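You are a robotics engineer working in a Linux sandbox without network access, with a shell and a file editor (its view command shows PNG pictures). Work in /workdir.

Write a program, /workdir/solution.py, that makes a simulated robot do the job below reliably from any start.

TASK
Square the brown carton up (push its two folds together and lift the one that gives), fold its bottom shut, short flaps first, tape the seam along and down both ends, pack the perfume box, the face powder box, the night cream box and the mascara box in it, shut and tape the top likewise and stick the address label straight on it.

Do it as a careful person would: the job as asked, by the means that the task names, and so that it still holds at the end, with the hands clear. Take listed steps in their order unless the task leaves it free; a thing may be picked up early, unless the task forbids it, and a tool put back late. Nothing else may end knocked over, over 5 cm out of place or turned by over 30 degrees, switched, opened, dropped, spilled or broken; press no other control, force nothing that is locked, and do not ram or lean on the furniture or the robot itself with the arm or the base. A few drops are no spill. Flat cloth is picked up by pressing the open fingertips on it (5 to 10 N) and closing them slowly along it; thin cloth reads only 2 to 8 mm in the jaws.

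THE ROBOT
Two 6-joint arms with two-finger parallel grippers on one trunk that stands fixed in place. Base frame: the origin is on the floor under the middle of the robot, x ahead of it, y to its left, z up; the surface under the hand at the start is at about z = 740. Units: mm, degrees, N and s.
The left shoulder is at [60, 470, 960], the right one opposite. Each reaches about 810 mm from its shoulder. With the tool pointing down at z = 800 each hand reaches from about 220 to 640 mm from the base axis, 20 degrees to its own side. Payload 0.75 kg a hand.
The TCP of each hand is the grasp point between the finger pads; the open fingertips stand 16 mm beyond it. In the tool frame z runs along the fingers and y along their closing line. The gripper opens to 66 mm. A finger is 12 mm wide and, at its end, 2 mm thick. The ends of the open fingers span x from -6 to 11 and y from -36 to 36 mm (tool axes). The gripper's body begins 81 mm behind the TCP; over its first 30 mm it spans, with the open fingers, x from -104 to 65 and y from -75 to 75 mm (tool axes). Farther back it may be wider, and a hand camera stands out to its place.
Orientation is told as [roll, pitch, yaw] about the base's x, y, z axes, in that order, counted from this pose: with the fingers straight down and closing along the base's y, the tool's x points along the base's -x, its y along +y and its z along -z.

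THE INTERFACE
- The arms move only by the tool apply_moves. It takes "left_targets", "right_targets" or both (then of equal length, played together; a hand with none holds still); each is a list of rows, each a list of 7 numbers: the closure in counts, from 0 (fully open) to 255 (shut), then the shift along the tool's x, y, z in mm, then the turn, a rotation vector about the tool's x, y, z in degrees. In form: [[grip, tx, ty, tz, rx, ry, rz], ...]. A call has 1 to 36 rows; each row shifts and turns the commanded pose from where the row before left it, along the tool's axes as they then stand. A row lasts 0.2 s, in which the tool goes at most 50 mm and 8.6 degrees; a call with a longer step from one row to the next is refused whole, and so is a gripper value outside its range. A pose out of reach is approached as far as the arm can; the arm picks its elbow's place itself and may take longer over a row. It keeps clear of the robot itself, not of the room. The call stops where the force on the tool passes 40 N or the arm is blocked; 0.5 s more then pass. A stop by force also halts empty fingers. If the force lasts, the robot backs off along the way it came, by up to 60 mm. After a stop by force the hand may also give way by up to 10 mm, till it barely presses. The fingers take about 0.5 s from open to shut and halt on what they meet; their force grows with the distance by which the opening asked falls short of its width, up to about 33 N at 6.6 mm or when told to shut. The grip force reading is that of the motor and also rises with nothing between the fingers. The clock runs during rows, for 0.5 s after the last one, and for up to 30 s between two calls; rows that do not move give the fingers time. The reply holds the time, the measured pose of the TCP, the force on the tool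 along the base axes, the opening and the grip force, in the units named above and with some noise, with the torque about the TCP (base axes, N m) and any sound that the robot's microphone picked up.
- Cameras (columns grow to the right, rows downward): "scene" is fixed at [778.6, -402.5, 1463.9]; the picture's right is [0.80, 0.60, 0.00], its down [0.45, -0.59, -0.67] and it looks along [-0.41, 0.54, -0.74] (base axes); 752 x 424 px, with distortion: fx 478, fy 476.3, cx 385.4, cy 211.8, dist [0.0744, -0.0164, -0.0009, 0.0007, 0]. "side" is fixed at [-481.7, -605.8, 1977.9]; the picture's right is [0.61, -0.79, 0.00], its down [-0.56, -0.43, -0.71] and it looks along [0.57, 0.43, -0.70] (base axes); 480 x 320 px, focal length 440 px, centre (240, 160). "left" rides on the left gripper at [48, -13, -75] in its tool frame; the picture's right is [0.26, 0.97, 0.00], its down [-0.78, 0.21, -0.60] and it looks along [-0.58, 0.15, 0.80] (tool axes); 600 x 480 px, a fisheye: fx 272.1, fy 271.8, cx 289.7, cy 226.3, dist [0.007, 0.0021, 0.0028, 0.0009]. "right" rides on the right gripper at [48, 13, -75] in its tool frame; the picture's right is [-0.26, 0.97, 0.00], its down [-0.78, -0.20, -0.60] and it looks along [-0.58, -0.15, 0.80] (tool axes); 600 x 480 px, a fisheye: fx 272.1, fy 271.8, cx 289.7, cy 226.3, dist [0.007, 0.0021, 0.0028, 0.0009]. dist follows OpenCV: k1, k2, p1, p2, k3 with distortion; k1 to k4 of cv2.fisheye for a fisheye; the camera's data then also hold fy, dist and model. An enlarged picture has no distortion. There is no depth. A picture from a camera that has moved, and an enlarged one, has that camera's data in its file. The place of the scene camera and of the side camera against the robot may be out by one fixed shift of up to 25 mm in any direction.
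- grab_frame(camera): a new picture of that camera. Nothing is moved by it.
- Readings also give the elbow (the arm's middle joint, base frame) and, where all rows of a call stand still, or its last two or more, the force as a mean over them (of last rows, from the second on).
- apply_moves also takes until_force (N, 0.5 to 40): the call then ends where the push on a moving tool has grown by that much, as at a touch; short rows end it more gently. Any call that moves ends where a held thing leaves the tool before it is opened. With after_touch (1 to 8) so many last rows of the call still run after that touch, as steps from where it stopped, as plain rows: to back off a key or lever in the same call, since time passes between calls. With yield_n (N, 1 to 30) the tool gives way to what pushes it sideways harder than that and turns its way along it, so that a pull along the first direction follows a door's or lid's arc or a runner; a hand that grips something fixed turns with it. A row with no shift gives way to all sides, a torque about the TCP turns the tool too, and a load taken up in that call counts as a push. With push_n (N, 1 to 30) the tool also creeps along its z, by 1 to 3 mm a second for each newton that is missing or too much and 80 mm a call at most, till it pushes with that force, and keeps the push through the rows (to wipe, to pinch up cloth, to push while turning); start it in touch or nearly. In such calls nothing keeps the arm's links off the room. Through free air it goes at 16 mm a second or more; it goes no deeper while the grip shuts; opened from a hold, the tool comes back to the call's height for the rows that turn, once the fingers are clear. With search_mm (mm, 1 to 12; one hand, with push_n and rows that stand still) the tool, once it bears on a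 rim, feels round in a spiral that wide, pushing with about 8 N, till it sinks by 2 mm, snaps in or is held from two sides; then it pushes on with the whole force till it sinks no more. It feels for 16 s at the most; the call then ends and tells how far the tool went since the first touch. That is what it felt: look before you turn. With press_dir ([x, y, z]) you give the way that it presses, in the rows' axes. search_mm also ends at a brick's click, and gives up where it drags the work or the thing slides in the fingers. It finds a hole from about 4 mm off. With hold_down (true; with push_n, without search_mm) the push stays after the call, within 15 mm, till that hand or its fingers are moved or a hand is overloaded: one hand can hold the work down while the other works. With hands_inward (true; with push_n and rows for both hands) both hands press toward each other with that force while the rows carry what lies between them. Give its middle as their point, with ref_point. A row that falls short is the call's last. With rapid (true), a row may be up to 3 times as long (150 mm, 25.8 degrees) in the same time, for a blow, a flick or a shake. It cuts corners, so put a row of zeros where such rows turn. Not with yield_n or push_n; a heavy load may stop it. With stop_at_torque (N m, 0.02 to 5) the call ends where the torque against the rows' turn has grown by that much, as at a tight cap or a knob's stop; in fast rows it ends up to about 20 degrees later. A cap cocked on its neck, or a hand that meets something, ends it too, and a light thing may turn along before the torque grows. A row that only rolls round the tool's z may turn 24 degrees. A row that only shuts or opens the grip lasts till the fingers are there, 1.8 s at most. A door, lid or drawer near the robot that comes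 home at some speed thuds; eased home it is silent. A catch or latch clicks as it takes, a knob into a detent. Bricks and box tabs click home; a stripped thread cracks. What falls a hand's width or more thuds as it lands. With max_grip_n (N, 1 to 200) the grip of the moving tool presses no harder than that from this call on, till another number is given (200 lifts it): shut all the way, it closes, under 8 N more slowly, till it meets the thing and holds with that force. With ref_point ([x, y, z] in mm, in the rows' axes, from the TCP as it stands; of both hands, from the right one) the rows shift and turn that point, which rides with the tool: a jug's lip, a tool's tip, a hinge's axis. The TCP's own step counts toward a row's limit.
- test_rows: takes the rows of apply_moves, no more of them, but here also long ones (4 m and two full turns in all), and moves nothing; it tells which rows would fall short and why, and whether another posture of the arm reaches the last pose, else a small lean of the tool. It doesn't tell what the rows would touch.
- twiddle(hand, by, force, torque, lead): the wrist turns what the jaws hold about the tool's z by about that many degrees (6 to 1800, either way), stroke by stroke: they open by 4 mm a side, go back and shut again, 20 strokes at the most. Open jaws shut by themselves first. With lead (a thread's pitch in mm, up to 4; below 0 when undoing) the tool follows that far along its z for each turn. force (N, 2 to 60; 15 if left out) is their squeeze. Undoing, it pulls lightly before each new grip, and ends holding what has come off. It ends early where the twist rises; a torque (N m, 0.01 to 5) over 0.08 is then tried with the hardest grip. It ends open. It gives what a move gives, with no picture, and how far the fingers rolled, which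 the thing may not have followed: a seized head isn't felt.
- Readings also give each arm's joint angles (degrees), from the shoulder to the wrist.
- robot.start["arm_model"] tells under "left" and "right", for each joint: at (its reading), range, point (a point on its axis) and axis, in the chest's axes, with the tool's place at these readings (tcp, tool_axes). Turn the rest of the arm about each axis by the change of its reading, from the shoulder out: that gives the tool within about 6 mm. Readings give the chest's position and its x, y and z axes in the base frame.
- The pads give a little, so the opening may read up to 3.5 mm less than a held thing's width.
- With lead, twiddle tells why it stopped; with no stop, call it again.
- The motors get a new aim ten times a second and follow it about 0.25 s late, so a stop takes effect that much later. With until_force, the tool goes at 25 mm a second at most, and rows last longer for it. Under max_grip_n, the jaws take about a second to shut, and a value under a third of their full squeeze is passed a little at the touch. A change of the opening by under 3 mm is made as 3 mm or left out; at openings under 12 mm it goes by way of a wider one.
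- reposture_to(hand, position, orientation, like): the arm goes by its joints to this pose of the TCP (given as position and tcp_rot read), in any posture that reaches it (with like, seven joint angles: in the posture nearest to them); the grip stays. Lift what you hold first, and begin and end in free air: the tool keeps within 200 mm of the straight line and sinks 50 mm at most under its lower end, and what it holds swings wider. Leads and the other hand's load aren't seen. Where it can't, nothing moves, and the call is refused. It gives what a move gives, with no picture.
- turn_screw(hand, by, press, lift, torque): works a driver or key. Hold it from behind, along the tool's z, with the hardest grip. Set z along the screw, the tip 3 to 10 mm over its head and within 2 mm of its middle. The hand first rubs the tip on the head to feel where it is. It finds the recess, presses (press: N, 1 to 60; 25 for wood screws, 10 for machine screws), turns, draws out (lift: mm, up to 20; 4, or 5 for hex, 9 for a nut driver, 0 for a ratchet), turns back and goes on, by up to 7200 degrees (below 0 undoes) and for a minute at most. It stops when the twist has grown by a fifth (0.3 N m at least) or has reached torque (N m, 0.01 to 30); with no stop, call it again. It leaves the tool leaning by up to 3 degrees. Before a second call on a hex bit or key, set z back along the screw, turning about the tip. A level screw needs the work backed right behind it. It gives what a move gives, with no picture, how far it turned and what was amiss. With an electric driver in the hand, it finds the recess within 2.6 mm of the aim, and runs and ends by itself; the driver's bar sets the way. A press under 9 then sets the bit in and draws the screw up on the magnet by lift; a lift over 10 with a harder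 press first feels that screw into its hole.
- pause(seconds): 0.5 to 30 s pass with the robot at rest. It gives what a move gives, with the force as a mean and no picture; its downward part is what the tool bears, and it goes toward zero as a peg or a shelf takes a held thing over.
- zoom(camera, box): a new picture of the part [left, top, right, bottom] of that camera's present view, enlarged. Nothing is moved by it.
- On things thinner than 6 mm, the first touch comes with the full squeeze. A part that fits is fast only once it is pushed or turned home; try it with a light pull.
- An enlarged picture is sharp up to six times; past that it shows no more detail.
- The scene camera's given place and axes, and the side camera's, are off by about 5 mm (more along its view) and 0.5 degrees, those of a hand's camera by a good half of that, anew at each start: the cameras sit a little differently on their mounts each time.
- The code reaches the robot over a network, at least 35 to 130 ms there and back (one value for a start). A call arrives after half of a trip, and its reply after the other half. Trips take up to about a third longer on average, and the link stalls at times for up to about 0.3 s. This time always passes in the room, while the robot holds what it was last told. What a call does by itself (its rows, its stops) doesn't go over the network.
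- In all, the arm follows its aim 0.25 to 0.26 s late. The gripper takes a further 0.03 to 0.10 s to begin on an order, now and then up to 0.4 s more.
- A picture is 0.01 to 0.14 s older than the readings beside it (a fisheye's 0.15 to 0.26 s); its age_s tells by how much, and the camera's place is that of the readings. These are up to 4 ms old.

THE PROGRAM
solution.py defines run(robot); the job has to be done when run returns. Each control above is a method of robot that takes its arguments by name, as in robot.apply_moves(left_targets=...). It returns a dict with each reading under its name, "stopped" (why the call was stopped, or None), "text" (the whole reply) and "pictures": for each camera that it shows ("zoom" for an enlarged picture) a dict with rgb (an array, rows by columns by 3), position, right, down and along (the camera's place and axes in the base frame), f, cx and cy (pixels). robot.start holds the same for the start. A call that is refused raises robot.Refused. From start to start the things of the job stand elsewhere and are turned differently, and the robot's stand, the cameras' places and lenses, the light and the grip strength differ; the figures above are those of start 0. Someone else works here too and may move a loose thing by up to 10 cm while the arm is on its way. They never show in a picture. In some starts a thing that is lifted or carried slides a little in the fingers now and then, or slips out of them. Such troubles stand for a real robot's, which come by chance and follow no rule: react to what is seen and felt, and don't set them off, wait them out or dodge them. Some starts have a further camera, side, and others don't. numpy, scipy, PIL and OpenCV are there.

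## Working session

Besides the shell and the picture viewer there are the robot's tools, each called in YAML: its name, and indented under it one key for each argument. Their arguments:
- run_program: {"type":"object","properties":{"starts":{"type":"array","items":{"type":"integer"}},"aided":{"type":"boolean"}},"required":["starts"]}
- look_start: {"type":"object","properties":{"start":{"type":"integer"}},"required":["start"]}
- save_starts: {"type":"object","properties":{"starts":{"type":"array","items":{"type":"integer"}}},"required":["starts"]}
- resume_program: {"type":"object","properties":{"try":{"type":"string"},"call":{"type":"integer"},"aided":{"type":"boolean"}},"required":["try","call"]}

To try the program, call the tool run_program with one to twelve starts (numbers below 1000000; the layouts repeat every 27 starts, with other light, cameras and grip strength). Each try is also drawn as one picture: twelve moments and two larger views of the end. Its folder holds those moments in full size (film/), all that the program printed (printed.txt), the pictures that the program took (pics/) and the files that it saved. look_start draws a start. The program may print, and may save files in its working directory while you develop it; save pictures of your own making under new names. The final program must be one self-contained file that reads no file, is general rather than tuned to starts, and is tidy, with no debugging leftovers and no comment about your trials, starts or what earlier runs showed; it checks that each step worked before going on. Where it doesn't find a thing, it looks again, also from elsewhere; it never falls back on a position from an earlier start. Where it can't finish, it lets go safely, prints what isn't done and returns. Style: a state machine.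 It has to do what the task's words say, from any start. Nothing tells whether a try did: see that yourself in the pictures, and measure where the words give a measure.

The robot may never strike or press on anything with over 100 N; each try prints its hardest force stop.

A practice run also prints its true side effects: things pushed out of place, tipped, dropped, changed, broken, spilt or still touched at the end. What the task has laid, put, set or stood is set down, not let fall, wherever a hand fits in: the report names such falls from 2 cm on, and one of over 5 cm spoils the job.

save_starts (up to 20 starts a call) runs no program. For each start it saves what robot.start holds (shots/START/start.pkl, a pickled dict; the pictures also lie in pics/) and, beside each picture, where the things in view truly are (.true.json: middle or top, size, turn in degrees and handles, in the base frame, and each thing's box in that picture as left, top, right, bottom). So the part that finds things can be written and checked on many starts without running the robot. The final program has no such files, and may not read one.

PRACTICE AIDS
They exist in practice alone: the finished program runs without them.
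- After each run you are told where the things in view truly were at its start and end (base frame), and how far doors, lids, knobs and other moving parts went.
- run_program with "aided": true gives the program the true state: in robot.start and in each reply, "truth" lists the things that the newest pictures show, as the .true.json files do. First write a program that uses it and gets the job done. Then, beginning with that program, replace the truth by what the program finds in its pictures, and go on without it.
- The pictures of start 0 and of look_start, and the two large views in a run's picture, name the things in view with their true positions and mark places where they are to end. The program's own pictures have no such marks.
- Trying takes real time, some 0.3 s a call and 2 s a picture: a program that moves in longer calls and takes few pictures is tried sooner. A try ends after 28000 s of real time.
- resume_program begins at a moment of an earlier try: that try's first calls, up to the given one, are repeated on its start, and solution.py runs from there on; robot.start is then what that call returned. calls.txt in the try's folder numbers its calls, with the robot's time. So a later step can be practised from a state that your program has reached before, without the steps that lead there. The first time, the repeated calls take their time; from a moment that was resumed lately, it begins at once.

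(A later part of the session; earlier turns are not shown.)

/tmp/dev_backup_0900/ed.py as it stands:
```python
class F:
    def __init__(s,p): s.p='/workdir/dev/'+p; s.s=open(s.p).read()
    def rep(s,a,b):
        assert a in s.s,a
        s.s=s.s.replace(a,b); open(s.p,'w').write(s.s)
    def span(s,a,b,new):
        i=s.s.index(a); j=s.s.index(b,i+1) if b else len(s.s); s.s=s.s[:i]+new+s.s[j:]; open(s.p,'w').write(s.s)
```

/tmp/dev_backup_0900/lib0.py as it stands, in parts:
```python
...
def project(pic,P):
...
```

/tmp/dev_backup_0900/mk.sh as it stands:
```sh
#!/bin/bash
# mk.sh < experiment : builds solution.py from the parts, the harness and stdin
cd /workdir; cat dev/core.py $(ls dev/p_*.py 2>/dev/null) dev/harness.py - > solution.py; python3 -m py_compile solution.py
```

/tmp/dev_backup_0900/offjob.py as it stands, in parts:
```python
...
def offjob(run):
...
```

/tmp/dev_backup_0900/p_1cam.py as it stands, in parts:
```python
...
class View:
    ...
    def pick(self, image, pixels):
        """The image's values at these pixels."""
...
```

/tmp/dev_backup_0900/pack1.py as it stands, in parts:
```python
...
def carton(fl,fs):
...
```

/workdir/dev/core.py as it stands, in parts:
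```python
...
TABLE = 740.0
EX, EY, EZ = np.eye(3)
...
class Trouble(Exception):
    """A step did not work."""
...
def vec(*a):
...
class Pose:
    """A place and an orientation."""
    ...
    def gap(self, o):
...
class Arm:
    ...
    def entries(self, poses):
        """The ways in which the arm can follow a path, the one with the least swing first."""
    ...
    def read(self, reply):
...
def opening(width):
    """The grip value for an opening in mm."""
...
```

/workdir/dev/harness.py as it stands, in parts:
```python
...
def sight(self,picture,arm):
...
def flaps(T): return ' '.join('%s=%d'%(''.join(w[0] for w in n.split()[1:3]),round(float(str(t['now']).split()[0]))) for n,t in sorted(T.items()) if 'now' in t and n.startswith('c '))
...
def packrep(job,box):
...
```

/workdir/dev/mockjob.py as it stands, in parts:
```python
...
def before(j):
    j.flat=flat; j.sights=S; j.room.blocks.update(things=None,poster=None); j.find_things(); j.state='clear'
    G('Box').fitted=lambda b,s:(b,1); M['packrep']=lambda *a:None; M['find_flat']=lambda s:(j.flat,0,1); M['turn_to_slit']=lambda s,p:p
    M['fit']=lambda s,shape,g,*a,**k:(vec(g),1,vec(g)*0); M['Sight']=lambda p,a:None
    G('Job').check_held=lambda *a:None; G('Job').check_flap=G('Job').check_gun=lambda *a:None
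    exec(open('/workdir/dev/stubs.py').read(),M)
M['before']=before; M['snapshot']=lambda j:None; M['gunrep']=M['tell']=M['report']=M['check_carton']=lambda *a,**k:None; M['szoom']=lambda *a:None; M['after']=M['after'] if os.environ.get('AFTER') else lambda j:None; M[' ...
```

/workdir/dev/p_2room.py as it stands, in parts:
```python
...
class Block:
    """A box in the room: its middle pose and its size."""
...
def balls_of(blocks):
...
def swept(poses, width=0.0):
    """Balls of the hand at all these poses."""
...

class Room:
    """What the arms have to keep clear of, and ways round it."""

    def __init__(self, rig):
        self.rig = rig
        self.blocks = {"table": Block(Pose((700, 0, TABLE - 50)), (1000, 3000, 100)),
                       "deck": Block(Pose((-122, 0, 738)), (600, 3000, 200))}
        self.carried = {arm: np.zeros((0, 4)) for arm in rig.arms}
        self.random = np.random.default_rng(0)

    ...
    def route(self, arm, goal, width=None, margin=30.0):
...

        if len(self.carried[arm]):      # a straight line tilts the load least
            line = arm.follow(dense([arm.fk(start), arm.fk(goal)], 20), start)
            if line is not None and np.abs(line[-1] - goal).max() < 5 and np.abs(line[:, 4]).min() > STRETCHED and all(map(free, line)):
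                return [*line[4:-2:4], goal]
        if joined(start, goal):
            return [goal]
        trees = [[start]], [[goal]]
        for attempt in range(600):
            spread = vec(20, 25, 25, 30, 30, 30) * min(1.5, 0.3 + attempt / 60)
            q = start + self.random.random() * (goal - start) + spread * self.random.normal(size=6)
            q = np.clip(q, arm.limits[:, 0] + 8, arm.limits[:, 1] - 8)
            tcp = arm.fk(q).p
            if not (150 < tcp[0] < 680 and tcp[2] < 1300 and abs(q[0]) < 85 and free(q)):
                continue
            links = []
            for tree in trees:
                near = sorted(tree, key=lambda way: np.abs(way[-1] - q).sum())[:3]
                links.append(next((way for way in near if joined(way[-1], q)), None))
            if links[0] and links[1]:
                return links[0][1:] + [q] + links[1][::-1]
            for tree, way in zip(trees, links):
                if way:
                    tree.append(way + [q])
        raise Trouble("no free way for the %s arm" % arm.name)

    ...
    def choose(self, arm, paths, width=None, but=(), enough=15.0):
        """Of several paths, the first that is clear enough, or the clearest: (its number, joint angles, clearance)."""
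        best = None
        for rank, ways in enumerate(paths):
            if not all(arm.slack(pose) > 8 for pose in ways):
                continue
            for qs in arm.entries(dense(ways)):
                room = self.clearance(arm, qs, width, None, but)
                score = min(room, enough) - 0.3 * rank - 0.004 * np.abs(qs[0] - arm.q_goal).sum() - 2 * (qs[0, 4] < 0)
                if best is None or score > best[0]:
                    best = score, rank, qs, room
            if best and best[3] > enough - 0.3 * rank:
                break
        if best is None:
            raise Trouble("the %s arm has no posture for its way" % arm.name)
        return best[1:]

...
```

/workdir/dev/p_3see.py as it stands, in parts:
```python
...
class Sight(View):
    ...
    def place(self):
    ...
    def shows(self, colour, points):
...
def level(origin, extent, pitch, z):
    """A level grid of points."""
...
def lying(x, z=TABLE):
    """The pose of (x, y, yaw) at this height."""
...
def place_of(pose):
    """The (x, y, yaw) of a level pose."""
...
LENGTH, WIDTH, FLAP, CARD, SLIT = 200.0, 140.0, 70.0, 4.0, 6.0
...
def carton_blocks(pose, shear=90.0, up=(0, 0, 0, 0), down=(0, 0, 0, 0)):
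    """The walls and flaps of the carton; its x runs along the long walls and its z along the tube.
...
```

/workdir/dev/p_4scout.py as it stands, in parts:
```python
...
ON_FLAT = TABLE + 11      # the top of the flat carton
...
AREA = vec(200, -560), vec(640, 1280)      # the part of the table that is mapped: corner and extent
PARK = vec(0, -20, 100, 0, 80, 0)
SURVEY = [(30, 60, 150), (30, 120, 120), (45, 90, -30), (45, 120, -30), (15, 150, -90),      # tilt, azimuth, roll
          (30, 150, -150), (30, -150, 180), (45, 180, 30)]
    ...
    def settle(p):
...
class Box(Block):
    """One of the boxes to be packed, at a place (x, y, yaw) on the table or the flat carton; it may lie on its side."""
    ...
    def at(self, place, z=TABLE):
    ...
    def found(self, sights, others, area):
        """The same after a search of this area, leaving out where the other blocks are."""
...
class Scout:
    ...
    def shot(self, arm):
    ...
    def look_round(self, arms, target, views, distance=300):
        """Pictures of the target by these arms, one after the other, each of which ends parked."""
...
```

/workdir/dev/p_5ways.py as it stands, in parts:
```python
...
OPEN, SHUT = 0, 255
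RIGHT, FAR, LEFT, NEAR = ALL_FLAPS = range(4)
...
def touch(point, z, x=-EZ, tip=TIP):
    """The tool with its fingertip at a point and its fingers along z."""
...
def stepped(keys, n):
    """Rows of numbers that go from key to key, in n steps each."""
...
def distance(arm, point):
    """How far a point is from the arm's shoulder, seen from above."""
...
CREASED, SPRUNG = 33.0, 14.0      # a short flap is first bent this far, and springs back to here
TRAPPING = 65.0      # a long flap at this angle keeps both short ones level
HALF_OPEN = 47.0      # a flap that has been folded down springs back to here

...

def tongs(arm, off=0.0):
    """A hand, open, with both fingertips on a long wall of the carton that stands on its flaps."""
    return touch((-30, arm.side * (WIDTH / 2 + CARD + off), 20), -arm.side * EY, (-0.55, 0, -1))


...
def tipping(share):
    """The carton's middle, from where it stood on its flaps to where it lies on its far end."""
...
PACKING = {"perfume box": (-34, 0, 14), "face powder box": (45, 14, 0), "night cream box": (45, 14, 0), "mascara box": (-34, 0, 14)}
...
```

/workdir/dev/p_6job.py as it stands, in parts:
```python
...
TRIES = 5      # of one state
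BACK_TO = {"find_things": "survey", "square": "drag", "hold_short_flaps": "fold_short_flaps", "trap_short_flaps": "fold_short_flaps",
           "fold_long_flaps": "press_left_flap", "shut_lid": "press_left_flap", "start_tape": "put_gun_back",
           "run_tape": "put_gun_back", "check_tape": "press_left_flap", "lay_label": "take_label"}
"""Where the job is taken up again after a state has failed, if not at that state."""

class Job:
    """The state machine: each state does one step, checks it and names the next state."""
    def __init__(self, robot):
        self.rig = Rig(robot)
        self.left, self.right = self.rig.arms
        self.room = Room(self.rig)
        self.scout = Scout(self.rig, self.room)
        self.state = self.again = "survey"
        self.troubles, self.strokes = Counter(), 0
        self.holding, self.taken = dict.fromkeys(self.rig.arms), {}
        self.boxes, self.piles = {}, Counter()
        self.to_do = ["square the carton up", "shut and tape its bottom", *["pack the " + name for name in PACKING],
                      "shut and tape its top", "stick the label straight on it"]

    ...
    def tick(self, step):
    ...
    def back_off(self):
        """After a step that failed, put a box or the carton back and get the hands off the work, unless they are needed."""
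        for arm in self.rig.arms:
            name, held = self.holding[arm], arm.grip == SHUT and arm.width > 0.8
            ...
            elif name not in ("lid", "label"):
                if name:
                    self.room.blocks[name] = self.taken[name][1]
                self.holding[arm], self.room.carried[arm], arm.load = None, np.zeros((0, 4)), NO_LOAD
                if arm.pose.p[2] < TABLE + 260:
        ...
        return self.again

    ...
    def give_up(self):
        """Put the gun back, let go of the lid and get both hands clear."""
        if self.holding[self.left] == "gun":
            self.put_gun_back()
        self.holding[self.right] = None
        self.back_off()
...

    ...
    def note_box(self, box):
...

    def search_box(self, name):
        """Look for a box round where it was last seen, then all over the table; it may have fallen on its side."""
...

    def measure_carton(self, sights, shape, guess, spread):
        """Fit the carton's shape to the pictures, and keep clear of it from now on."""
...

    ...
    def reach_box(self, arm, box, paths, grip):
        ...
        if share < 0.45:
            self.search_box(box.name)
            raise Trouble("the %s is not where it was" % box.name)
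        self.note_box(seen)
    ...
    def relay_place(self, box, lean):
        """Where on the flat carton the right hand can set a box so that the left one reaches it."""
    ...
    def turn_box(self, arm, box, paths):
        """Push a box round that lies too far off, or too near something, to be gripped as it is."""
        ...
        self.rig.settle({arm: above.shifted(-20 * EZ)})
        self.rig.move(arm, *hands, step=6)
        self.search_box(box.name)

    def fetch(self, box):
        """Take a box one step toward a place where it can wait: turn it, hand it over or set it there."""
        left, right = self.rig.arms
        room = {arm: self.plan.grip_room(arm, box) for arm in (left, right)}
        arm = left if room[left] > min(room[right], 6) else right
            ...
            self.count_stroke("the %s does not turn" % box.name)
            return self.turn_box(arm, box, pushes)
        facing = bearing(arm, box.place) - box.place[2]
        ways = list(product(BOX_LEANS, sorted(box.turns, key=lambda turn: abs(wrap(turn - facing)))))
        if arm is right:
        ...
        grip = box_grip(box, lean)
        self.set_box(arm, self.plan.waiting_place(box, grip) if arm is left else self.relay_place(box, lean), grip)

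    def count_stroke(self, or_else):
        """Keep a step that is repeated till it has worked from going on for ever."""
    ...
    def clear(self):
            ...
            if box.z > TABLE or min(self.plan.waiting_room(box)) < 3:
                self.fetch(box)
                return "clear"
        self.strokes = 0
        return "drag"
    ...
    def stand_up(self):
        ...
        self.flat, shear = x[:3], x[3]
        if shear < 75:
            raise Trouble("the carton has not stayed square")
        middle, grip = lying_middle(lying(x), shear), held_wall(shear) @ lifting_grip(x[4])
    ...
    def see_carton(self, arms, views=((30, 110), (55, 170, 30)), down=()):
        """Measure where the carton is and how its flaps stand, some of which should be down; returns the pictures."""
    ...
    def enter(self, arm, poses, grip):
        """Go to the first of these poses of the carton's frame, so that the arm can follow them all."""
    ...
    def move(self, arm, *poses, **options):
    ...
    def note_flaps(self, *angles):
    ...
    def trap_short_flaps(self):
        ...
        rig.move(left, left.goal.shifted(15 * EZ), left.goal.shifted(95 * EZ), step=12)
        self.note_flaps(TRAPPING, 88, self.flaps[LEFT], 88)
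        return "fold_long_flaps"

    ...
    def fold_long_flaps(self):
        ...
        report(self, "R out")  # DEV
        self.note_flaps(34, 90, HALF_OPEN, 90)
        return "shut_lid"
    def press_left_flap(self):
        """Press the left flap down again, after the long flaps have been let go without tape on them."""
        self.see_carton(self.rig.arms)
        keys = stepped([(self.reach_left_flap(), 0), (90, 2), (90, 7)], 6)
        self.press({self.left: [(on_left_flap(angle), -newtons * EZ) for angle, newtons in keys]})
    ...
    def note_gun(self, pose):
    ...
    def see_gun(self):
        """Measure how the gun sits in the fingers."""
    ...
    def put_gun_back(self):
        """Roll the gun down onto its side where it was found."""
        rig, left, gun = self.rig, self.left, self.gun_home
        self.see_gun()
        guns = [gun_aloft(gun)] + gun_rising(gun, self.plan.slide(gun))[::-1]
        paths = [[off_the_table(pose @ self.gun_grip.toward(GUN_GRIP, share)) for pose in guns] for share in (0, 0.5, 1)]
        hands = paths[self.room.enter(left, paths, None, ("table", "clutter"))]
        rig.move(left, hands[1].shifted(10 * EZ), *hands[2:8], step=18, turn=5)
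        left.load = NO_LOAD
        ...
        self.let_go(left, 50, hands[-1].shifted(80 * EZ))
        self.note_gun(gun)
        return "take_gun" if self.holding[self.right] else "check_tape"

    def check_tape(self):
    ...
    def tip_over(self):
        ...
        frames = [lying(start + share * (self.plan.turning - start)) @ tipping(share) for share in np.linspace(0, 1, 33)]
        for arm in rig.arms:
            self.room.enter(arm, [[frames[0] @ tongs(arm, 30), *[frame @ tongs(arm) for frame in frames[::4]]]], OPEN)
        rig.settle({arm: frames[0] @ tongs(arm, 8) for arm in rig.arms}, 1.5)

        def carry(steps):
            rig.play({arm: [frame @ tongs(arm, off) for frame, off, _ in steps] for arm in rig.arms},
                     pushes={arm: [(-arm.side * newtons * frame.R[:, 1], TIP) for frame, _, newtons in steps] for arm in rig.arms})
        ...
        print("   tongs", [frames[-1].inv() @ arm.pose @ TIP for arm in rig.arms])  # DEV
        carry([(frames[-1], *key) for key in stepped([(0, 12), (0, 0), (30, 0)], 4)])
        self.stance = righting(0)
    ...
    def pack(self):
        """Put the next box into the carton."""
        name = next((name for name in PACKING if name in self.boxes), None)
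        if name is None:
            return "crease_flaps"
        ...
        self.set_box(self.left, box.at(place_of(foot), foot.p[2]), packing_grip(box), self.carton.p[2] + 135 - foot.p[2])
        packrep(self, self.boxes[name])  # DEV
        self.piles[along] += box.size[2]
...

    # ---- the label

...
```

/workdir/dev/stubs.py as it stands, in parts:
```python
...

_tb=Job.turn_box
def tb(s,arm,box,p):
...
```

```bash
cd /workdir/dev; python3 - <<'E'
from ed import F
f=F('p_6job.py')
f.span('BACK_TO = {','"""Where the job','''BACK_TO = {"find_things": "survey", "clear": "search_box", "square": "drag", "hold_short_flaps": "fold_short_flaps",
           "trap_short_flaps": "fold_short_flaps", "fold_long_flaps": "press_left_flap", "shut_lid": "press_left_flap",
           "start_tape": "put_gun_back", "run_tape": "put_gun_back", "check_tape": "press_left_flap", "pack": "search_box",
           "lay_label": "take_label"}
''')
f.rep('''        self.boxes, self.piles = {}, Counter()
''','''        self.boxes, self.sought, self.piles = {}, None, Counter()
''')
f.rep('''                if name:
                    self.room.blocks[name] = self.taken[name][1]
''','''                if name in self.boxes:
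                    self.note_box(self.boxes[name].at(place_of(arm.pose)))
                elif name:
                    self.room.blocks[name] = self.taken[name][1]
''')
f.span('''    def search_box(self, name):''','''    def measure_carton''','''    def search_box(self):
        """Look for the box last handled, round where it was and then all over the table; it may have fallen on its side."""
        blocks, name = self.room.blocks, self.sought
        last, then = self.boxes[name].foot.p, "clear" if self.lies_flat else "pack"
        others = [box for box in self.boxes.values() if box.name != name] + blocks["gun"].blocks + blocks["feeder"].blocks
        levels = [(TABLE, others + blocks["carton"].blocks)] + [(ON_FLAT, others)] * self.lies_flat
        blocks[name] = Block(Pose(last), (260, 260, 100))
        near = [last], (last[:2] - 170, vec(340, 340))
        all_over = [(x, y, TABLE) for y in (-220, 50, 300, 500) for x in (400, 560)], (vec(self.plan.edge, -400), vec(480, 1080))
        sights = [] if self.lies_flat else self.scout.look_round([self.left], self.carton.p, ((15, 110),))
        if sights and self.note_packed(name, *sights):
            return then
        for targets, area in (near, all_over):
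            for target in targets:
                arm = self.left if target[1] > 30 else self.right
                sights += self.scout.look_round([arm], target, ((10, 150), (35, 100), (35, -150)), 280)
            finds = [Box(name, z=z, tipped=tipped).found(sights, taken, area) for z, taken in levels for tipped in (False, True)]
            print("   search", name, *["%s %.2f" % (b.place.round(), s) for b, s in finds])  # DEV
            finds = [(box, share) for box, share in finds if box.z == TABLE or blocks["carton"].distance(box.foot.p) < 10]
            box, share = max(finds, key=lambda find: find[1] - 0.05 * find[0].tipped)
            if share > 0.5:
                self.note_box(box)
                return then
        raise Trouble("the %s is not to be seen" % name)

''')
f.rep('''            self.search_box(box.name)
            raise Trouble("the %s is not where''','''            raise Trouble("the %s is not where''')
f.rep('''        self.rig.move(arm, *hands, step=6)
        self.search_box(box.name)
''','''        self.rig.move(arm, *hands, step=6)
''')
f.rep('''        """Take a box one step toward a place where it can wait: turn it, hand it over or set it there."""
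        left, right = self.rig.arms
''','''        """Take a box one step toward a place where it can wait: turn it, hand it over or set it there; returns the next state."""
        left, right, self.sought = self.left, self.right, box.name
''')
f.rep('''            return self.turn_box(arm, box, pushes)
''','''            self.turn_box(arm, box, pushes)
            return "search_box"
''')
f.rep('''else self.relay_place(box, lean), grip)
''','''else self.relay_place(box, lean), grip)
        return self.state
''')
f.rep('''                self.fetch(box)
                return "clear"
''','''                return self.fetch(box)
''')
f.rep('''            self.fetch(box)
            return "pack"
''','''            return self.fetch(box)
''')
f.rep('''        name = next((name for name in PACKING if name in self.boxes), None)
''','''        name = self.sought = next((name for name in PACKING if name in self.boxes), None)
''')
f.span('''        packrep(self''','''    # ---- the label''','''        if not self.note_packed(name, self.scout.shot(self.left)):
            raise Trouble("the %s is not in the carton" % name)
        return "pack"

    def note_packed(self, name, sight):
        """Whether the picture shows this box inside the carton; if so, it is ticked off."""
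        box, inside = self.boxes[name], self.carton @ level((-85, -55), (170, 110), 4.0, 0)
        shown = sight.shows(box.colour, inside) * (sight.pick(sight.hidden, sight.project(inside)) == 0)
        print("   inside", name, round(16 * shown.sum() / box.size[0] / box.size[1], 2))  # DEV
        if 4.0 ** 2 * shown.sum() < 0.5 * box.size[0] * box.size[1]:
            return False
        self.piles[PACKING[name][0]] += box.size[2]
        del self.boxes[name], self.room.blocks[name]
        self.tick("pack the " + name)
        return True

''')
f.rep('''        if shear < 75:
''','''        if shear < 20:
            self.count_stroke("the carton springs back flat")
            return "drag"
        if shear < 70:
''')
f.rep('''        self.note_flaps(TRAPPING, 88, self.flaps[LEFT], 88)
''','''        self.note_flaps(AJAR, 88, self.flaps[LEFT], 88)
''')
f.rep('self.note_flaps(34, 90,','self.note_flaps(AJAR, 90,')
f.rep('''        self.see_carton(self.rig.arms)
        keys = stepped([(self.reach''','''        self.see_carton(self.rig.arms, down=(FAR, NEAR))
        if self.flaps[LEFT] < 25:
            self.flaps[RIGHT] = AJAR
            return "trap_short_flaps"
        keys = stepped([(self.reach''')
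f.rep('''        rig, left, gun = self.rig, self.left, self.gun_home
        self.see_gun()
''','''        rig, left, gun = self.rig, self.left, self.gun_home
        then = "take_gun" if self.holding[self.right] else "check_tape"
        if self.holding[left] != "gun":
            return then
        self.see_gun()
''')
f.rep('''        self.note_gun(gun)
        return "take_gun" if self.holding[self.right] else "check_tape"
''','''        self.note_gun(gun)
        return then
''')
f.rep('''        if self.holding[self.left] == "gun":
            self.put_gun_back()
''','''        self.put_gun_back()
''')
f=F('p_5ways.py')
f.rep('''TRAPPING = 65.0      # a long flap at this angle keeps both short ones level
''','''TRAPPING, AJAR = 65.0, 32.0      # a long flap keeps both short ones level at this angle, and springs back to here
''')
f=F('stubs.py')
f.span('''_tb=Job.turn_box''',None,'''def _sb(s):
    s.note_box(s.pushed); print('turn_box:',s.pushed.name,s.pushed.place); return 'clear'
Job.search_box=_sb
def _np(s,name,sight):
    s.piles[PACKING[name][0]]+=s.boxes[name].size[2]; del s.boxes[name], s.room.blocks[name]; s.tick('pack the '+name); return True
Job.note_packed=_np
''')
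f=F('std.txt'); f.rep('>2','>3')
E
cd ..; (echo "END='done'"; cat dev/std.txt) | dev/mk.sh; dev/mj.sh 115_start27 115_start31 115_start69 115_start77
```

```text
-- 115_start27
tip_over tight (-4, 'feeder');== end at done (call 988, 1582 s) 0 to do
-- 115_start31
put_gun_back tight (6, 'face powder box');tip_over tight (1, 'feeder');== end at done (call 953, 1506 s) 0 to do
-- 115_start69
clear tight (0, 'feeder');turn_box: mascara box [ 665.4 -132.5 185.3]
clear tight (-1, 'feeder');== end at done (call 960, 1524 s) 0 to do
-- 115_start77
tip_over tight (1, 'feeder');== end at done (call 925, 1456 s) 0 to do
```

```bash
cd /workdir; cat > /tmp/tip.py <<'E'
import sys,io,contextlib
exec(open('/workdir/dev/offjob.py').read())
for run in sys.argv[1:]:
    b=io.StringIO()
    with contextlib.redirect_stdout(b): j=offjob(run)
    st,tu=j.plan.station,j.plan.turning; print(run,st,tu,j.label.round())
    for k,B in enumerate(j.room.blocks['feeder'].blocks):
      fr=[lying(st+np.interp(s,(0,1),(0,1))*(tu-st))@tipping(s) for s in np.linspace(0,1,11)]
      print('  ',['body','label'][k],[round(gap(B,swept([h],66))) for h in [fr[0]@tongs(j.right,30),fr[0]@tongs(j.right,15)]+[f@tongs(j.right) for f in fr]+[fr[-1]@tongs(j.right,30)]], [round(gap(B,balls_of(carton_blocks(f,up=(90,)*4)))) for f in fr])
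E
python3 /tmp/tip.py 115_start27 115_start31 115_start77 115_start57
```

```text
115_start27 [395. 105.  24.] [400.   0.   0.] [ 494. -160.  185.]
   body [3, 16, 28, 27, 40, 55, 62, 60, 61, 70, 43, 9, 4, 9] [155, 145, 133, 121, 109, 96, 83, 69, 63, 63, 57]
   label [21, 21, 21, 39, 43, 39, 41, 46, 43, 43, 39, 4, 3, 28] [171, 162, 152, 142, 131, 120, 108, 95, 82, 72, 61]
115_start31 [375. 105.  24.] [400.   0.   0.] [ 501. -143.  174.]
   body [26, 31, 38, 48, 62, 74, 73, 70, 72, 79, 43, 9, 3, 21] [158, 145, 131, 117, 105, 92, 77, 66, 70, 73, 70]
   label [13, 22, 22, 31, 37, 48, 53, 52, 47, 50, 39, 6, 18, 42] [166, 155, 143, 130, 118, 104, 91, 77, 67, 60, 51]
115_start77 [385. 105.  22.] [400.  30.   0.] [ 538. -131.  168.]
   body [48, 51, 57, 74, 93, 99, 95, 96, 100, 79, 45, 27, 22, 22] [159, 148, 138, 131, 124, 114, 102, 103, 113, 119, 117]
   label [24, 32, 36, 50, 62, 72, 71, 68, 70, 75, 39, 4, 6, 36] [163, 154, 143, 133, 123, 113, 102, 93, 96, 97, 91]
115_start57 [375. 120.  24.] [400. 120.  12.] [ 418. -234.  193.]
   body [26, 26, 26, 43, 64, 78, 81, 83, 82, 80, 65, 40, 18, 18] [211, 212, 212, 213, 214, 214, 215, 215, 216, 216, 215]
   label [39, 39, 42, 54, 71, 85, 89, 92, 93, 93, 82, 62, 44, 39] [233, 234, 235, 236, 238, 239, 241, 242, 243, 244, 244]
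```

```bash
cd /workdir/dev; python3 - <<'E'
from ed import F
f=F('p_5ways.py')
f.rep('''touch((-30, arm.side * (WIDTH / 2 + CARD + off), 20), -arm.side * EY, (-0.55, 0, -1))''','''touch((-60, arm.side * (WIDTH / 2 + CARD + off), 33), -arm.side * EY)''')
f.rep('''"""A hand, open, with both fingertips on a long wall of the carton that stands on its flaps."""''','''"""A hand, half open, with both fingertips on a long wall; at this corner it stays higher than the feeder as the carton tips."""''')
f=F('p_6job.py')
f.rep('''for frame in frames[::4]]]], OPEN)''','''for frame in frames[::4]]]], opening(48))''')
E
cd ..; python3 /tmp/tip.py 115_start27 115_start31 115_start77 115_start57; (echo "END='set_upright'"; cat dev/std.txt) | dev/mk.sh; dev/mj.sh 115_start27 115_start31 115_start69 115_start77 115_start56 111_start59; for r in 115_start27 115_start31 115_start69 115_start77 115_start56 111_start59; do grep -A4 "^== tip_over" /tmp/mock/$r.txt | grep enter; done
```

```text
115_start27 [395. 105.  24.] [400. 120.  12.] [ 494. -160.  185.]
   body [46, 51, 53, 69, 85, 93, 90, 87, 85, 84, 71, 49, 37, 14] [155, 156, 157, 157, 158, 159, 159, 160, 160, 161, 161]
   label [27, 35, 36, 55, 76, 90, 97, 93, 90, 88, 78, 64, 45, 30] [171, 173, 174, 176, 177, 179, 180, 182, 183, 184, 185]
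115_start31 [375. 105.  24.] [400. 105.  12.] [ 501. -143.  174.]
   body [57, 61, 66, 82, 96, 101, 98, 95, 94, 89, 67, 39, 22, 15] [158, 156, 153, 151, 149, 147, 145, 143, 141, 141, 140]
   label [45, 45, 44, 62, 83, 90, 86, 82, 79, 76, 63, 42, 28, 8] [166, 165, 163, 162, 161, 159, 158, 157, 156, 155, 153]
115_start77 [385. 105.  22.] [400. 105.  12.] [ 538. -131.  168.]
   body [80, 82, 87, 101, 118, 123, 121, 120, 116, 104, 84, 66, 59, 47] [159, 156, 155, 154, 154, 152, 148, 147, 152, 155, 154]
   label [56, 62, 68, 82, 95, 99, 96, 94, 93, 87, 66, 41, 28, 15] [163, 162, 161, 159, 157, 156, 154, 152, 152, 152, 151]
115_start57 [375. 120.  24.] [400.  90.  18.] [ 418. -234.  193.]
   body [39, 39, 39, 57, 81, 101, 109, 114, 108, 103, 90, 72, 50, 33] [211, 208, 205, 202, 199, 196, 193, 190, 188, 185, 182]
   label [37, 37, 40, 56, 79, 100, 110, 119, 125, 130, 123, 105, 89, 86] [233, 230, 227, 225, 222, 221, 218, 215, 212, 209, 207]
-- 115_start27
== end at set_upright (call 501, 829 s) 6 to do
-- 115_start31
put_gun_back tight (6, 'face powder box');== end at set_upright (call 474, 769 s) 6 to do
-- 115_start69
clear tight (0, 'feeder');turn_box: mascara box [ 665.4 -132.5 185.3]
clear tight (-1, 'feeder');== end at set_upright (call 471, 766 s) 6 to do
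-- 115_start77
== end at set_upright (call 445, 725 s) 6 to do
-- 115_start56
turn_box: face powder box [632. -72.5 110.4]
== end at set_upright (call 483, 780 s) 6 to do
-- 111_start59
tip_over: the left arm has no posture for its way
tip_over: the left arm has no posture for its way
tip_over: the left arm has no posture for its way
tip_over: the left arm has no posture for its way
tip_over: the left arm has no posture for its way
== end at done (call 490, 767 s) 6 to do
   enter left 0 [ 33.  29. 154. -33. -93.  -2.] [ 11.  32. 126. -69. -82. 110.] 26
   enter right 0 [  32.   51.   83.   96.   84. -135.] [ 36.  58.  65. 103.  70. -35.] 27
   enter left 0 [ 37.  30. 158. -29. -96.  -4.] [ 13.  32. 125. -67. -81. 110.] 18
   enter right 0 [  34.   49.   89.   97.   84. -138.] [ 34.  57.  68. 103.  72. -37.] 22
   enter left 0 [ 33.  29. 154. -33. -93.  -2.] [ 10.  39. 107. -76. -81. 123.] 26
   enter right 0 [  32.   51.   83.   96.   84. -135.] [ 32.  59.  63. 105.  68. -35.] 78
   enter left 0 [ 33.  29. 154. -33. -93.  -2.] [ 13.  32. 125. -67. -81. 110.] 26
   enter right 0 [  32.   51.   83.   96.   84. -135.] [ 34.  57.  68. 103.  72. -37.] 28
   enter left 0 [ 32.  30. 159. -34. -98.  -5.] [ 18.  31. 131. -56. -79. 105.] 18
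   enter right 0 [  35.   50.   86.   98.   82. -136.] [ 32.  61.  59.  97.  78. -31.] 54
```

```bash
cd /workdir/dev; grep -h -A5 "^== tip_over" ../runs/11[05]_*/printed.txt | grep "enter left"; python3 - <<'E'
from ed import F
f=F('p_5ways.py')
f.rep('def tongs(arm, off=0.0):','def tongs(arm, off=0.0, along=-57.0):')
f.rep('touch((-60, arm.side','touch((along, arm.side')
f=F('p_6job.py')
f.span('''        for arm in rig.arms:
            self.room.enter(arm, [[frames[0] @ tongs''','''        def carry''','''        along = next((x for x in (-57, -48, -39) if self.left.entries([frames[0] @ tongs(self.left, 35, x)])), -30)
        for arm in rig.arms:
            self.room.enter(arm, [[frames[0] @ tongs(arm, 22, along), *[frame @ tongs(arm, 0, along) for frame in frames[::4]]]], opening(48))
        rig.settle({arm: frames[0] @ tongs(arm, 8, along) for arm in rig.arms}, 1.5)

''')
f.rep('frame @ tongs(arm, off) for','frame @ tongs(arm, off, along) for')
f.rep('(0, 0), (30, 0)], 4)])','(0, 0), (22, 0)], 4)])')
E
cd ..; (echo "END='done'"; cat dev/std.txt) | dev/mk.sh; dev/mj.sh 115_start56 111_start59; for r in 115_start56 111_start59; do grep -A4 "^== tip_over" /tmp/mock/$r.txt | grep enter; done
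```

```text
   enter left 0 [  29.   33.  151.  145.   93. -153.] [ 25.  37. 129. 132.  81. -51.] 21
   enter left 0 [  29.   33.  150.  143.   93. -153.] [ 22.  37. 130. 130.  82. -51.] 21
   enter left 0 [  21.   34.  157.  137.   98. -159.] [  7.  44. 107.  96.  87. -32.] 14
   enter left 0 [  30.   33.  152.  145.   94. -154.] [ 26.  45. 105. 113.  77. -33.] 23
   enter left 0 [  28.   34.  154.  141.   96. -156.] [ 26.  45. 105. 113.  77. -33.] 18
   enter left 0 [  30.   33.  151.  146.   94. -154.] [ 15.  44. 107. 109.  80. -34.] 25
   enter left 0 [  27.   33.  150.  141.   93. -153.] [ 22.  44. 108. 110.  80. -35.] 31
-- 115_start56
turn_box: face powder box [632. -72.5 110.4]
shut_lid: no free way for the right arm
== end at done (call 994, 1565 s) 0 to do
-- 111_start59
start_tape: no free way for the left arm
check_label: no free way for the right arm
== end at done (call 994, 1600 s) 0 to do
   enter left 0 [ 33.  30. 158. -33. -96.  -4.] [ 11.  33. 126. -69. -82. 110.] 20
   enter right 0 [  36.   50.   85.   98.   82. -136.] [ 36.  59.  65. 104.  70. -36.] 65
   enter left 0 [  31.   31.  162.  -32. -101.   -7.] [  8.  32. 127. -71. -83. 110.] 17
   enter right 0 [  38.   56.   72.   96.   82. -128.] [ 37.  60.  61. 104.  69. -34.] 73
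```

```bash
cd /workdir; grep -B7 -A7 "no free way" /tmp/mock/115_start56.txt | cut -c1-130;  grep -B5 -A7 "no free way" /tmp/mock/111_start59.txt | cut -c1-130
```

```text
   carton [375. 120.  24.  90. -37.  90. -37.  90.] 1 [ 0.  0.  0.  0. -0.  0. -0.  0.]
== trap_short_flaps (call 697, 1143 s)
   enter right 0 [ 69.  19. 126.  42. -37.  17.] [  83.   62.   57.   99.  -81. -130.] 16
== fold_long_flaps (call 711, 1171 s)
   enter left 0 [  22.   -7.  134.   49.   49. -101.] [  36.   18.  117.   59.   36. -102.] 99
 -28:2.0(0,0) -20:2.0(0,0) -11:2.0(0,0) -3:2.0(0,0) 4:2.0(0,0) 13:2.1(0,0) 21:2.1(0,0) 30:2.1(0,0) 30:2.1(0,0) 38:2.1(0,0) 46:2.1(
   enter right 0 [ 49.  42.  66.  42.  37. -60.] [ 53.  56.  52.  40.  34. -55.] 154
shut_lid: no free way for the right arm
== back_off (call 737, 1209 s)
== press_left_flap (call 741, 1215 s)
   carton [375. 120.  24.  90.  32.  90.  47.  90.] 1 [0. 0. 0. 0. 0. 0. 0. 0.]
   enter left 0 [ 32.   2. 122.  48.  46. -91.] [  36.   18.  117.   59.   36. -102.] 115
== shut_lid (call 764, 1262 s)
   enter right 0 [ 49.  42.  66.  42.  37. -60.] [ 53.  56.  52.  40.  34. -55.] 154
   carton [375. 120.  24.  90.  90.  90.  90.  90.] 1 [0. 0. 0. 0. 0. 0. 0. 0.]
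== take_gun (call 742, 1227 s)
   enter left 0 [  7.  11. 115.   0.  54.  13.] [-14.   2. 118.  86.  97. 100.] 23
   gun [0. 0. 0.] 1
== start_tape (call 754, 1246 s)
   enter left 0 [  59.   -8.  139.  -12.  -42. -161.] [   7.   30.  103.  -64.  -65. -111.] 19
start_tape: no free way for the left arm
== back_off (call 755, 1247 s)
== put_gun_back (call 756, 1247 s)
== take_gun (call 757, 1248 s)
   enter left 0 [  7.  11. 115.   0.  54.  13.] [-14.   2. 118.  86.  97. 100.] 23
   gun [0. 0. 0.] 1
== start_tape (call 769, 1271 s)
   enter left 0 [  59.   -8.  139.  -12.  -42. -161.] [   7.   30.  103.  -64.  -65. -111.] 19
--
   enter right 0 [ 76.  56.  50. 113. -64.   6.] [ 81.  55.  58. 110. -65.  15.] 22
   label in hand [0. 0. 0.] 1
   enter left 0 [39. 33. 71. 14. 82. 64.] [39. 37. 76. 14. 73. 62.] 152
== press_label (call 960, 1535 s)
== check_label (call 968, 1546 s)
check_label: no free way for the right arm
== back_off (call 969, 1546 s)
== check_label (call 973, 1552 s)
   label on lid [0. 0. 0.] 1
== finish (call 993, 1600 s)
== end at done (call 994, 1600 s) 0 to do
----------------------------------------------------------------------------------------------------------------------------------
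```

```bash
cd /workdir/dev; python3 - <<'E'
from ed import F
f=F('p_2room.py')
f.span('''        for attempt in range(600):''','''            q = np.clip(q, arm.limits''','''        for attempt in range(3000):
            spread = vec(20, 25, 25, 30, 30, 30) * min(self.random.uniform(0.3, 1.6), 0.3 + attempt / 60)
            a, b = self.random.permutation([start, goal, PARK] if attempt > 100 else [start, goal])[:2]
            q = a + self.random.random() * (b - a) + spread * self.random.normal(size=6)
''')
f.rep('''class Room:
''','''PARK = vec(0, -20, 100, 0, 80, 0)      # joint angles at which an arm is out of the way


class Room:
''')
f=F('p_4scout.py')
f.rep('PARK = vec(0, -20, 100, 0, 80, 0)\n','')
f=F('p_2room.py')
f.rep('''            if links[0] and links[1]:
''','''            if links[0] and links[1]:
                print("   route", arm.name, attempt) if attempt > 150 else 0  # DEV
''')
E
cd ..; (echo "END='done'"; cat dev/std.txt) | dev/mk.sh; dev/mj.sh 115_start56 111_start59; grep -h route /tmp/mock/115_start56.txt /tmp/mock/111_start59.txt
```

```text
-- 115_start56
turn_box: face powder box [632. -72.5 110.4]
== end at done (call 995, 1546 s) 0 to do
-- 111_start59
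start_tape: no free way for the left arm
== end at done (call 994, 1593 s) 0 to do
   route right 171
   route right 934
   route left 759
   route right 874
```

```bash
cd /workdir/dev; python3 - <<'E'
from ed import F
f=F('p_2room.py')
f.rep('''                score = min(room, enough) - 0.3 * rank - 0.004 * np.abs(qs[0] - arm.q_goal).sum() - 2 * (qs[0, 4] < 0)
''','''                flip = (qs[0, 4] < 0) * (14 if len(self.carried[arm]) and arm.q_goal[4] > 0 else 2)
                score = min(room, enough) - 0.3 * rank - 0.004 * np.abs(qs[0] - arm.q_goal).sum() - flip
''')
E
cd ..; (echo "END='done'"; cat dev/std.txt) | dev/mk.sh; dev/mj.sh 110_start39 111_start59; grep -h -A1 "route\|== start_tape" /tmp/mock/111_start59.txt
```

```text
-- 110_start39
== end at done (call 969, 1506 s) 0 to do
-- 111_start59
start_tape: no free way for the left arm
== end at done (call 994, 1593 s) 0 to do
== start_tape (call 296, 535 s)
   enter left 0 [ 59. -17. 132. 161.  27.  27.] [  7.  22. 101. 111.  61.  80.] 56
--
   route right 934
   carton [375. 150.  28.  90.  90.  90.  90.  90.] 1 [0. 0. 0. 0. 0. 0. 0. 0.]
--
== start_tape (call 746, 1236 s)
   enter left 0 [  59.   -8.  139.  -12.  -42. -161.] [   7.   30.  103.  -64.  -65. -111.] 19
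--
== start_tape (call 761, 1260 s)
   enter left 0 [  59.   -8.  139.  -12.  -42. -161.] [   7.   30.  103.  -64.  -65. -111.] 19
--
   route left 759
   cpu 21
--
   route right 874
   label on lid [0. 0. 0.] 1
```

run_program:
  starts: [27,31,56,57,59,77,79,39]
  aided: true

```text
start 27: the program ran to its end; ended at 1129 s after 656 calls; force stops 0; side effects: pc gun is still touched; picture: runs/118_start27/film.png
truly, at the start (base frame, mm): perfume box middle [365.0, 334.0, 757.0], turned -5.0 degrees; brown carton inside top [348.0, 131.0, 813.0], turned -95.0 degrees; face powder box middle [420.0, -209.0, 752.0], turned 90.0 degrees; night cream box middle [508.0, 308.0, 758.0], turned 117.0 degrees; mascara box middle [332.0, -163.0, 751.0], turned 119.0 degrees; address label middle [498.0, -158.0, 815.0], turned -84.0 degrees; brown carton left wall middle [391.0, 157.0, 748.0], turned to 2.0 degrees (shut 90.0, open 0.0); brown carton left bottom flap middle [313.0, 165.0, 748.0], turned to 0.0 degrees (shut 90.0, open 0.0); brown carton front bottom flap middle [307.0, 135.0, 742.0], turned to 0.0 degrees (shut 90.0, open 0.0); brown carton left top flap middle [468.0, 150.0, 748.0], turned to 0.0 degrees (shut 90.0, open 0.0); brown carton back bottom flap middle [294.0, -4.0, 751.0], turned to 0.0 degrees (shut 90.0, open 0.0); brown carton right bottom flap middle [295.0, -35.0, 744.0], turned to -0.0 degrees (shut 90.0, open 0.0); brown carton front top flap middle [469.0, 120.0, 742.0], turned to 0.0 degrees (shut 90.0, open 0.0); brown carton back wall middle [375.0, -12.0, 751.0], turned to 178.0 degrees (shut 90.0, open 0.0); brown carton right wall middle [372.0, -42.0, 744.0], turned to 2.0 degrees (shut 90.0,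 open 0.0); brown carton back top flap middle [456.0, -20.0, 751.0], turned to 0.0 degrees (shut 90.0, open 0.0)
truly, at the end (base frame, mm): perfume box middle [344.0, 393.0, 757.0], turned 75.0 degrees; brown carton inside top [391.0, 100.0, 896.0], turned -154.0 degrees; face powder box middle [419.0, 604.0, 752.0], turned -150.0 degrees; night cream box middle [331.0, 573.0, 758.0], turned 161.0 degrees; mascara box middle [581.0, 318.0, 751.0], turned -106.0 degrees; address label middle [498.0, -158.0, 815.0], turned -84.0 degrees; red tape gun middle [664.0, 329.0, 1110.0], turned -106.0 degrees; brown carton back bottom flap middle [406.0, 66.0, 902.0], turned to 90.3 degrees (shut 90.0, open 0.0); brown carton back wall middle [421.0, 34.0, 856.0], turned to 90.5 degrees (shut 90.0, open 0.0); brown carton left bottom flap middle [450.0, 128.0, 898.0], turned to 89.9 degrees (shut 90.0, open 0.0); brown carton right bottom flap middle [331.0, 70.0, 898.0], turned to 89.9 degrees (shut 90.0, open 0.0); brown carton front bottom flap middle [375.0, 132.0, 902.0], turned to 90.2 degrees (shut 90.0, open 0.0); brown carton left wall middle [482.0, 143.0, 856.0], turned to 89.5 degrees (shut 90.0, open 0.0); brown carton right wall middle [299.0, 55.0, 856.0], turned to 89.5 degrees (shut 90.0, open 0.0); brown carton back top flap middle [421.0, 35.0, 775.0], turned to 1.7 degrees (shut 90.0, open 0.0); label feeder middle [561.0, -151.0, 777.0], turned -84.0 degrees
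truly, parts that move: brown carton left wall turns from 90 (shut) to 0 (open) degrees: 2 at the start, 2 to 135 on the way, 89.5 at the end; brown carton left bottom flap turns from 90 (shut) to 0 (open) degrees: 0 at the start, 0 to 95 on the way, 89.9 at the end; brown carton front bottom flap turns from 90 (shut) to 0 (open) degrees: 0 at the start, -1.5 to 90.3 on the way, 90.2 at the end; brown carton left top flap turns from 90 (shut) to 0 (open) degrees: 0 at the start, 0 to 0 on the way, 0 at the end; brown carton back bottom flap turns from 90 (shut) to 0 (open) degrees: 0 at the start, -2 to 90.3 on the way, 90.3 at the end; brown carton right bottom flap turns from 90 (shut) to 0 (open) degrees: -0 at the start, -0 to 99.5 on the way, 89.9 at the end; brown carton front top flap turns from 90 (shut) to 0 (open) degrees: 0 at the start, -0.4 to 0.9 on the way, -0.4 at the end; brown carton back wall turns from 90 (shut) to 0 (open) degrees: 178 at the start, 45 to 178 on the way, 90.5 at the end
 nothing moved [  8.6  19.4  91.1 -46.  -13.9 -35. ] [-12.4   7.7 110.8  83.7 104.9 102.2]
travel left it found no way there; nothing moved [  8.6  19.5  91.  -45.6 -13.9 -37.1] [-12.4   7.7 110.8  83.7 104.9 102.2]
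put_gun_back: it found no way there; nothing moved
  T  [391.  99. 856.] hd 25.5 up -1.00 bb=90 bt=2 bw=90 fb=90 lb=90 lw=90 rb=90 rw=90
== end at back_off (call 656, 1129 s) 7 to do
------------------------------------------------------------------------------------------------------------------------------------------------------------------------------------------------------------------------------------------------------------------------------------------------------------------------------------------------------------------------------------------------------------------------------------------------------------------------------------------------------------------------------------------------------------------------------------------------------------------------------------------------------------------------------------------------------------------------------------------------------------------------------------------------------------------------------------------------------------------------------------------------------------------------------------------------------------------------------------------------------------------------------------------------------------------------------------------------------------------------------------------------------------------------------------------------------------------------------------------------------------------------------------------------------------------------------------------------------------------------------------------------------------------------------------------------------------------------------------------------------------------------------------------------------------------------------------------------------------------------------------------------------------------------------------------------------------------------------------------------------------------------------------------------------------------------------------------------------------------------------------------------------------------------------------------------------------------------------------------------------------------------------------------------------------------------------------------------------------------------------------------------------------------------------------

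start 31: the program ran to its end; ended at 2064 s after 1237 calls; force stops 0; side effects: none; picture: runs/118_start31/film.png
truly, at the start (base frame, mm): perfume box middle [358.0, 291.0, 757.0], turned -156.0 degrees; brown carton inside top [301.0, 117.0, 813.0], turned -88.0 degrees; face powder box middle [517.0, -293.0, 752.0], turned -156.0 degrees; night cream box middle [558.0, 190.0, 758.0], turned 104.0 degrees; mascara box middle [417.0, -221.0, 751.0], turned -9.0 degrees; address label middle [500.0, -143.0, 815.0], turned -95.0 degrees; brown carton right wall middle [346.0, -52.0, 744.0], turned to 2.0 degrees (shut 90.0, open 0.0); brown carton back wall middle [345.0, -21.0, 751.0], turned to 178.0 degrees (shut 90.0, open 0.0); brown carton right bottom flap middle [269.0, -54.0, 744.0], turned to -0.0 degrees (shut 90.0, open 0.0); brown carton back bottom flap middle [264.0, -24.0, 751.0], turned to 0.0 degrees (shut 90.0, open 0.0); brown carton right top flap middle [424.0, -49.0, 744.0], turned to -0.0 degrees (shut 90.0, open 0.0); brown carton back top flap middle [427.0, -18.0, 751.0], turned to 0.0 degrees (shut 90.0, open 0.0); brown carton left bottom flap middle [262.0, 146.0, 748.0], turned to 0.0 degrees (shut 90.0, open 0.0); brown carton front bottom flap middle [259.0, 116.0, 742.0], turned to 0.0 degrees (shut 90.0, open 0.0); brown carton left wall middle [339.0, 149.0, 748.0], turned to 2.0 degrees (shut 90.0, open 0.0); label feeder middle [563.0, -149.0, 777.0], turned -95.0 degrees
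truly, at the end (base frame, mm): brown carton middle [348.0, 172.0, 787.0], turned 24.0 degrees; address label middle [393.0, 76.0, 835.0], turned -67.0 degrees; pink sponge pack middle [405.0, -410.0, 785.0], turned -90.0 degrees; purple sponge pack middle [305.0, -410.0, 785.0], turned -90.0 degrees; red tape gun middle [449.0, 450.0, 769.0], turned -2.0 degrees; orange sponge pack middle [505.0, -410.0, 785.0], turned -90.0 degrees; hook rack sign middle [345.0, -625.0, 766.0], turned -90.0 degrees; hook rack base middle [465.0, -625.0, 751.0], turned -90.0 degrees; notched bar middle [280.0, -625.0, 749.0], turned -90.0 degrees; brown carton front top flap middle [363.0, 139.0, 833.0], turned to 90.2 degrees (shut 90.0, open 0.0)
truly, parts that move: brown carton right wall turns from 90 (shut) to 0 (open) degrees: 2 at the start, 2 to 135 on the way, 89.6 at the end; brown carton back wall turns from 90 (shut) to 0 (open) degrees: 178 at the start, 45 to 178 on the way, 90.4 at the end; brown carton right bottom flap turns from 90 (shut) to 0 (open) degrees: -0 at the start, -1 to 94 on the way, 89.7 at the end; brown carton back bottom flap turns from 90 (shut) to 0 (open) degrees: 0 at the start, -1.8 to 90.3 on the way, 90 at the end; brown carton right top flap turns from 90 (shut) to 0 (open) degrees: -0 at the start, -0.6 to 92 on the way, 89.9 at the end; brown carton back top flap turns from 90 (shut) to 0 (open) degrees: 0 at the start, -81.6 to 90.3 on the way, 90.2 at the end; brown carton left bottom flap turns from 90 (shut) to 0 (open) degrees: 0 at the start, 0 to 94.2 on the way, 89.7 at the end; brown carton front bottom flap turns from 90 (shut) to 0 (open) degrees: 0 at the start, -1.5 to 90.3 on the way, 90 at the end
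3. 45. 61. 14. 80. 63.] 158
== press_label (call 1207, 2018 s)
== check_label (call 1219, 2032 s)
   label on lid [ 0.9  1.  -0.2] 0.99
  L end w 6.0 ('in tool', array([ 87.8, 541.5, 283.8]), 'on carton', array([  1. , -32.8,  47.6]), 'yaw -90.3', 'tilt', 0, [60.0, 40.0, 0.0], [835.0, 835.0]) dev [-1.  2.  1.] [4.4 0.5 2.3]
== finish (call 1236, 2063 s)
== end at done (call 1237, 2064 s) 0 to do
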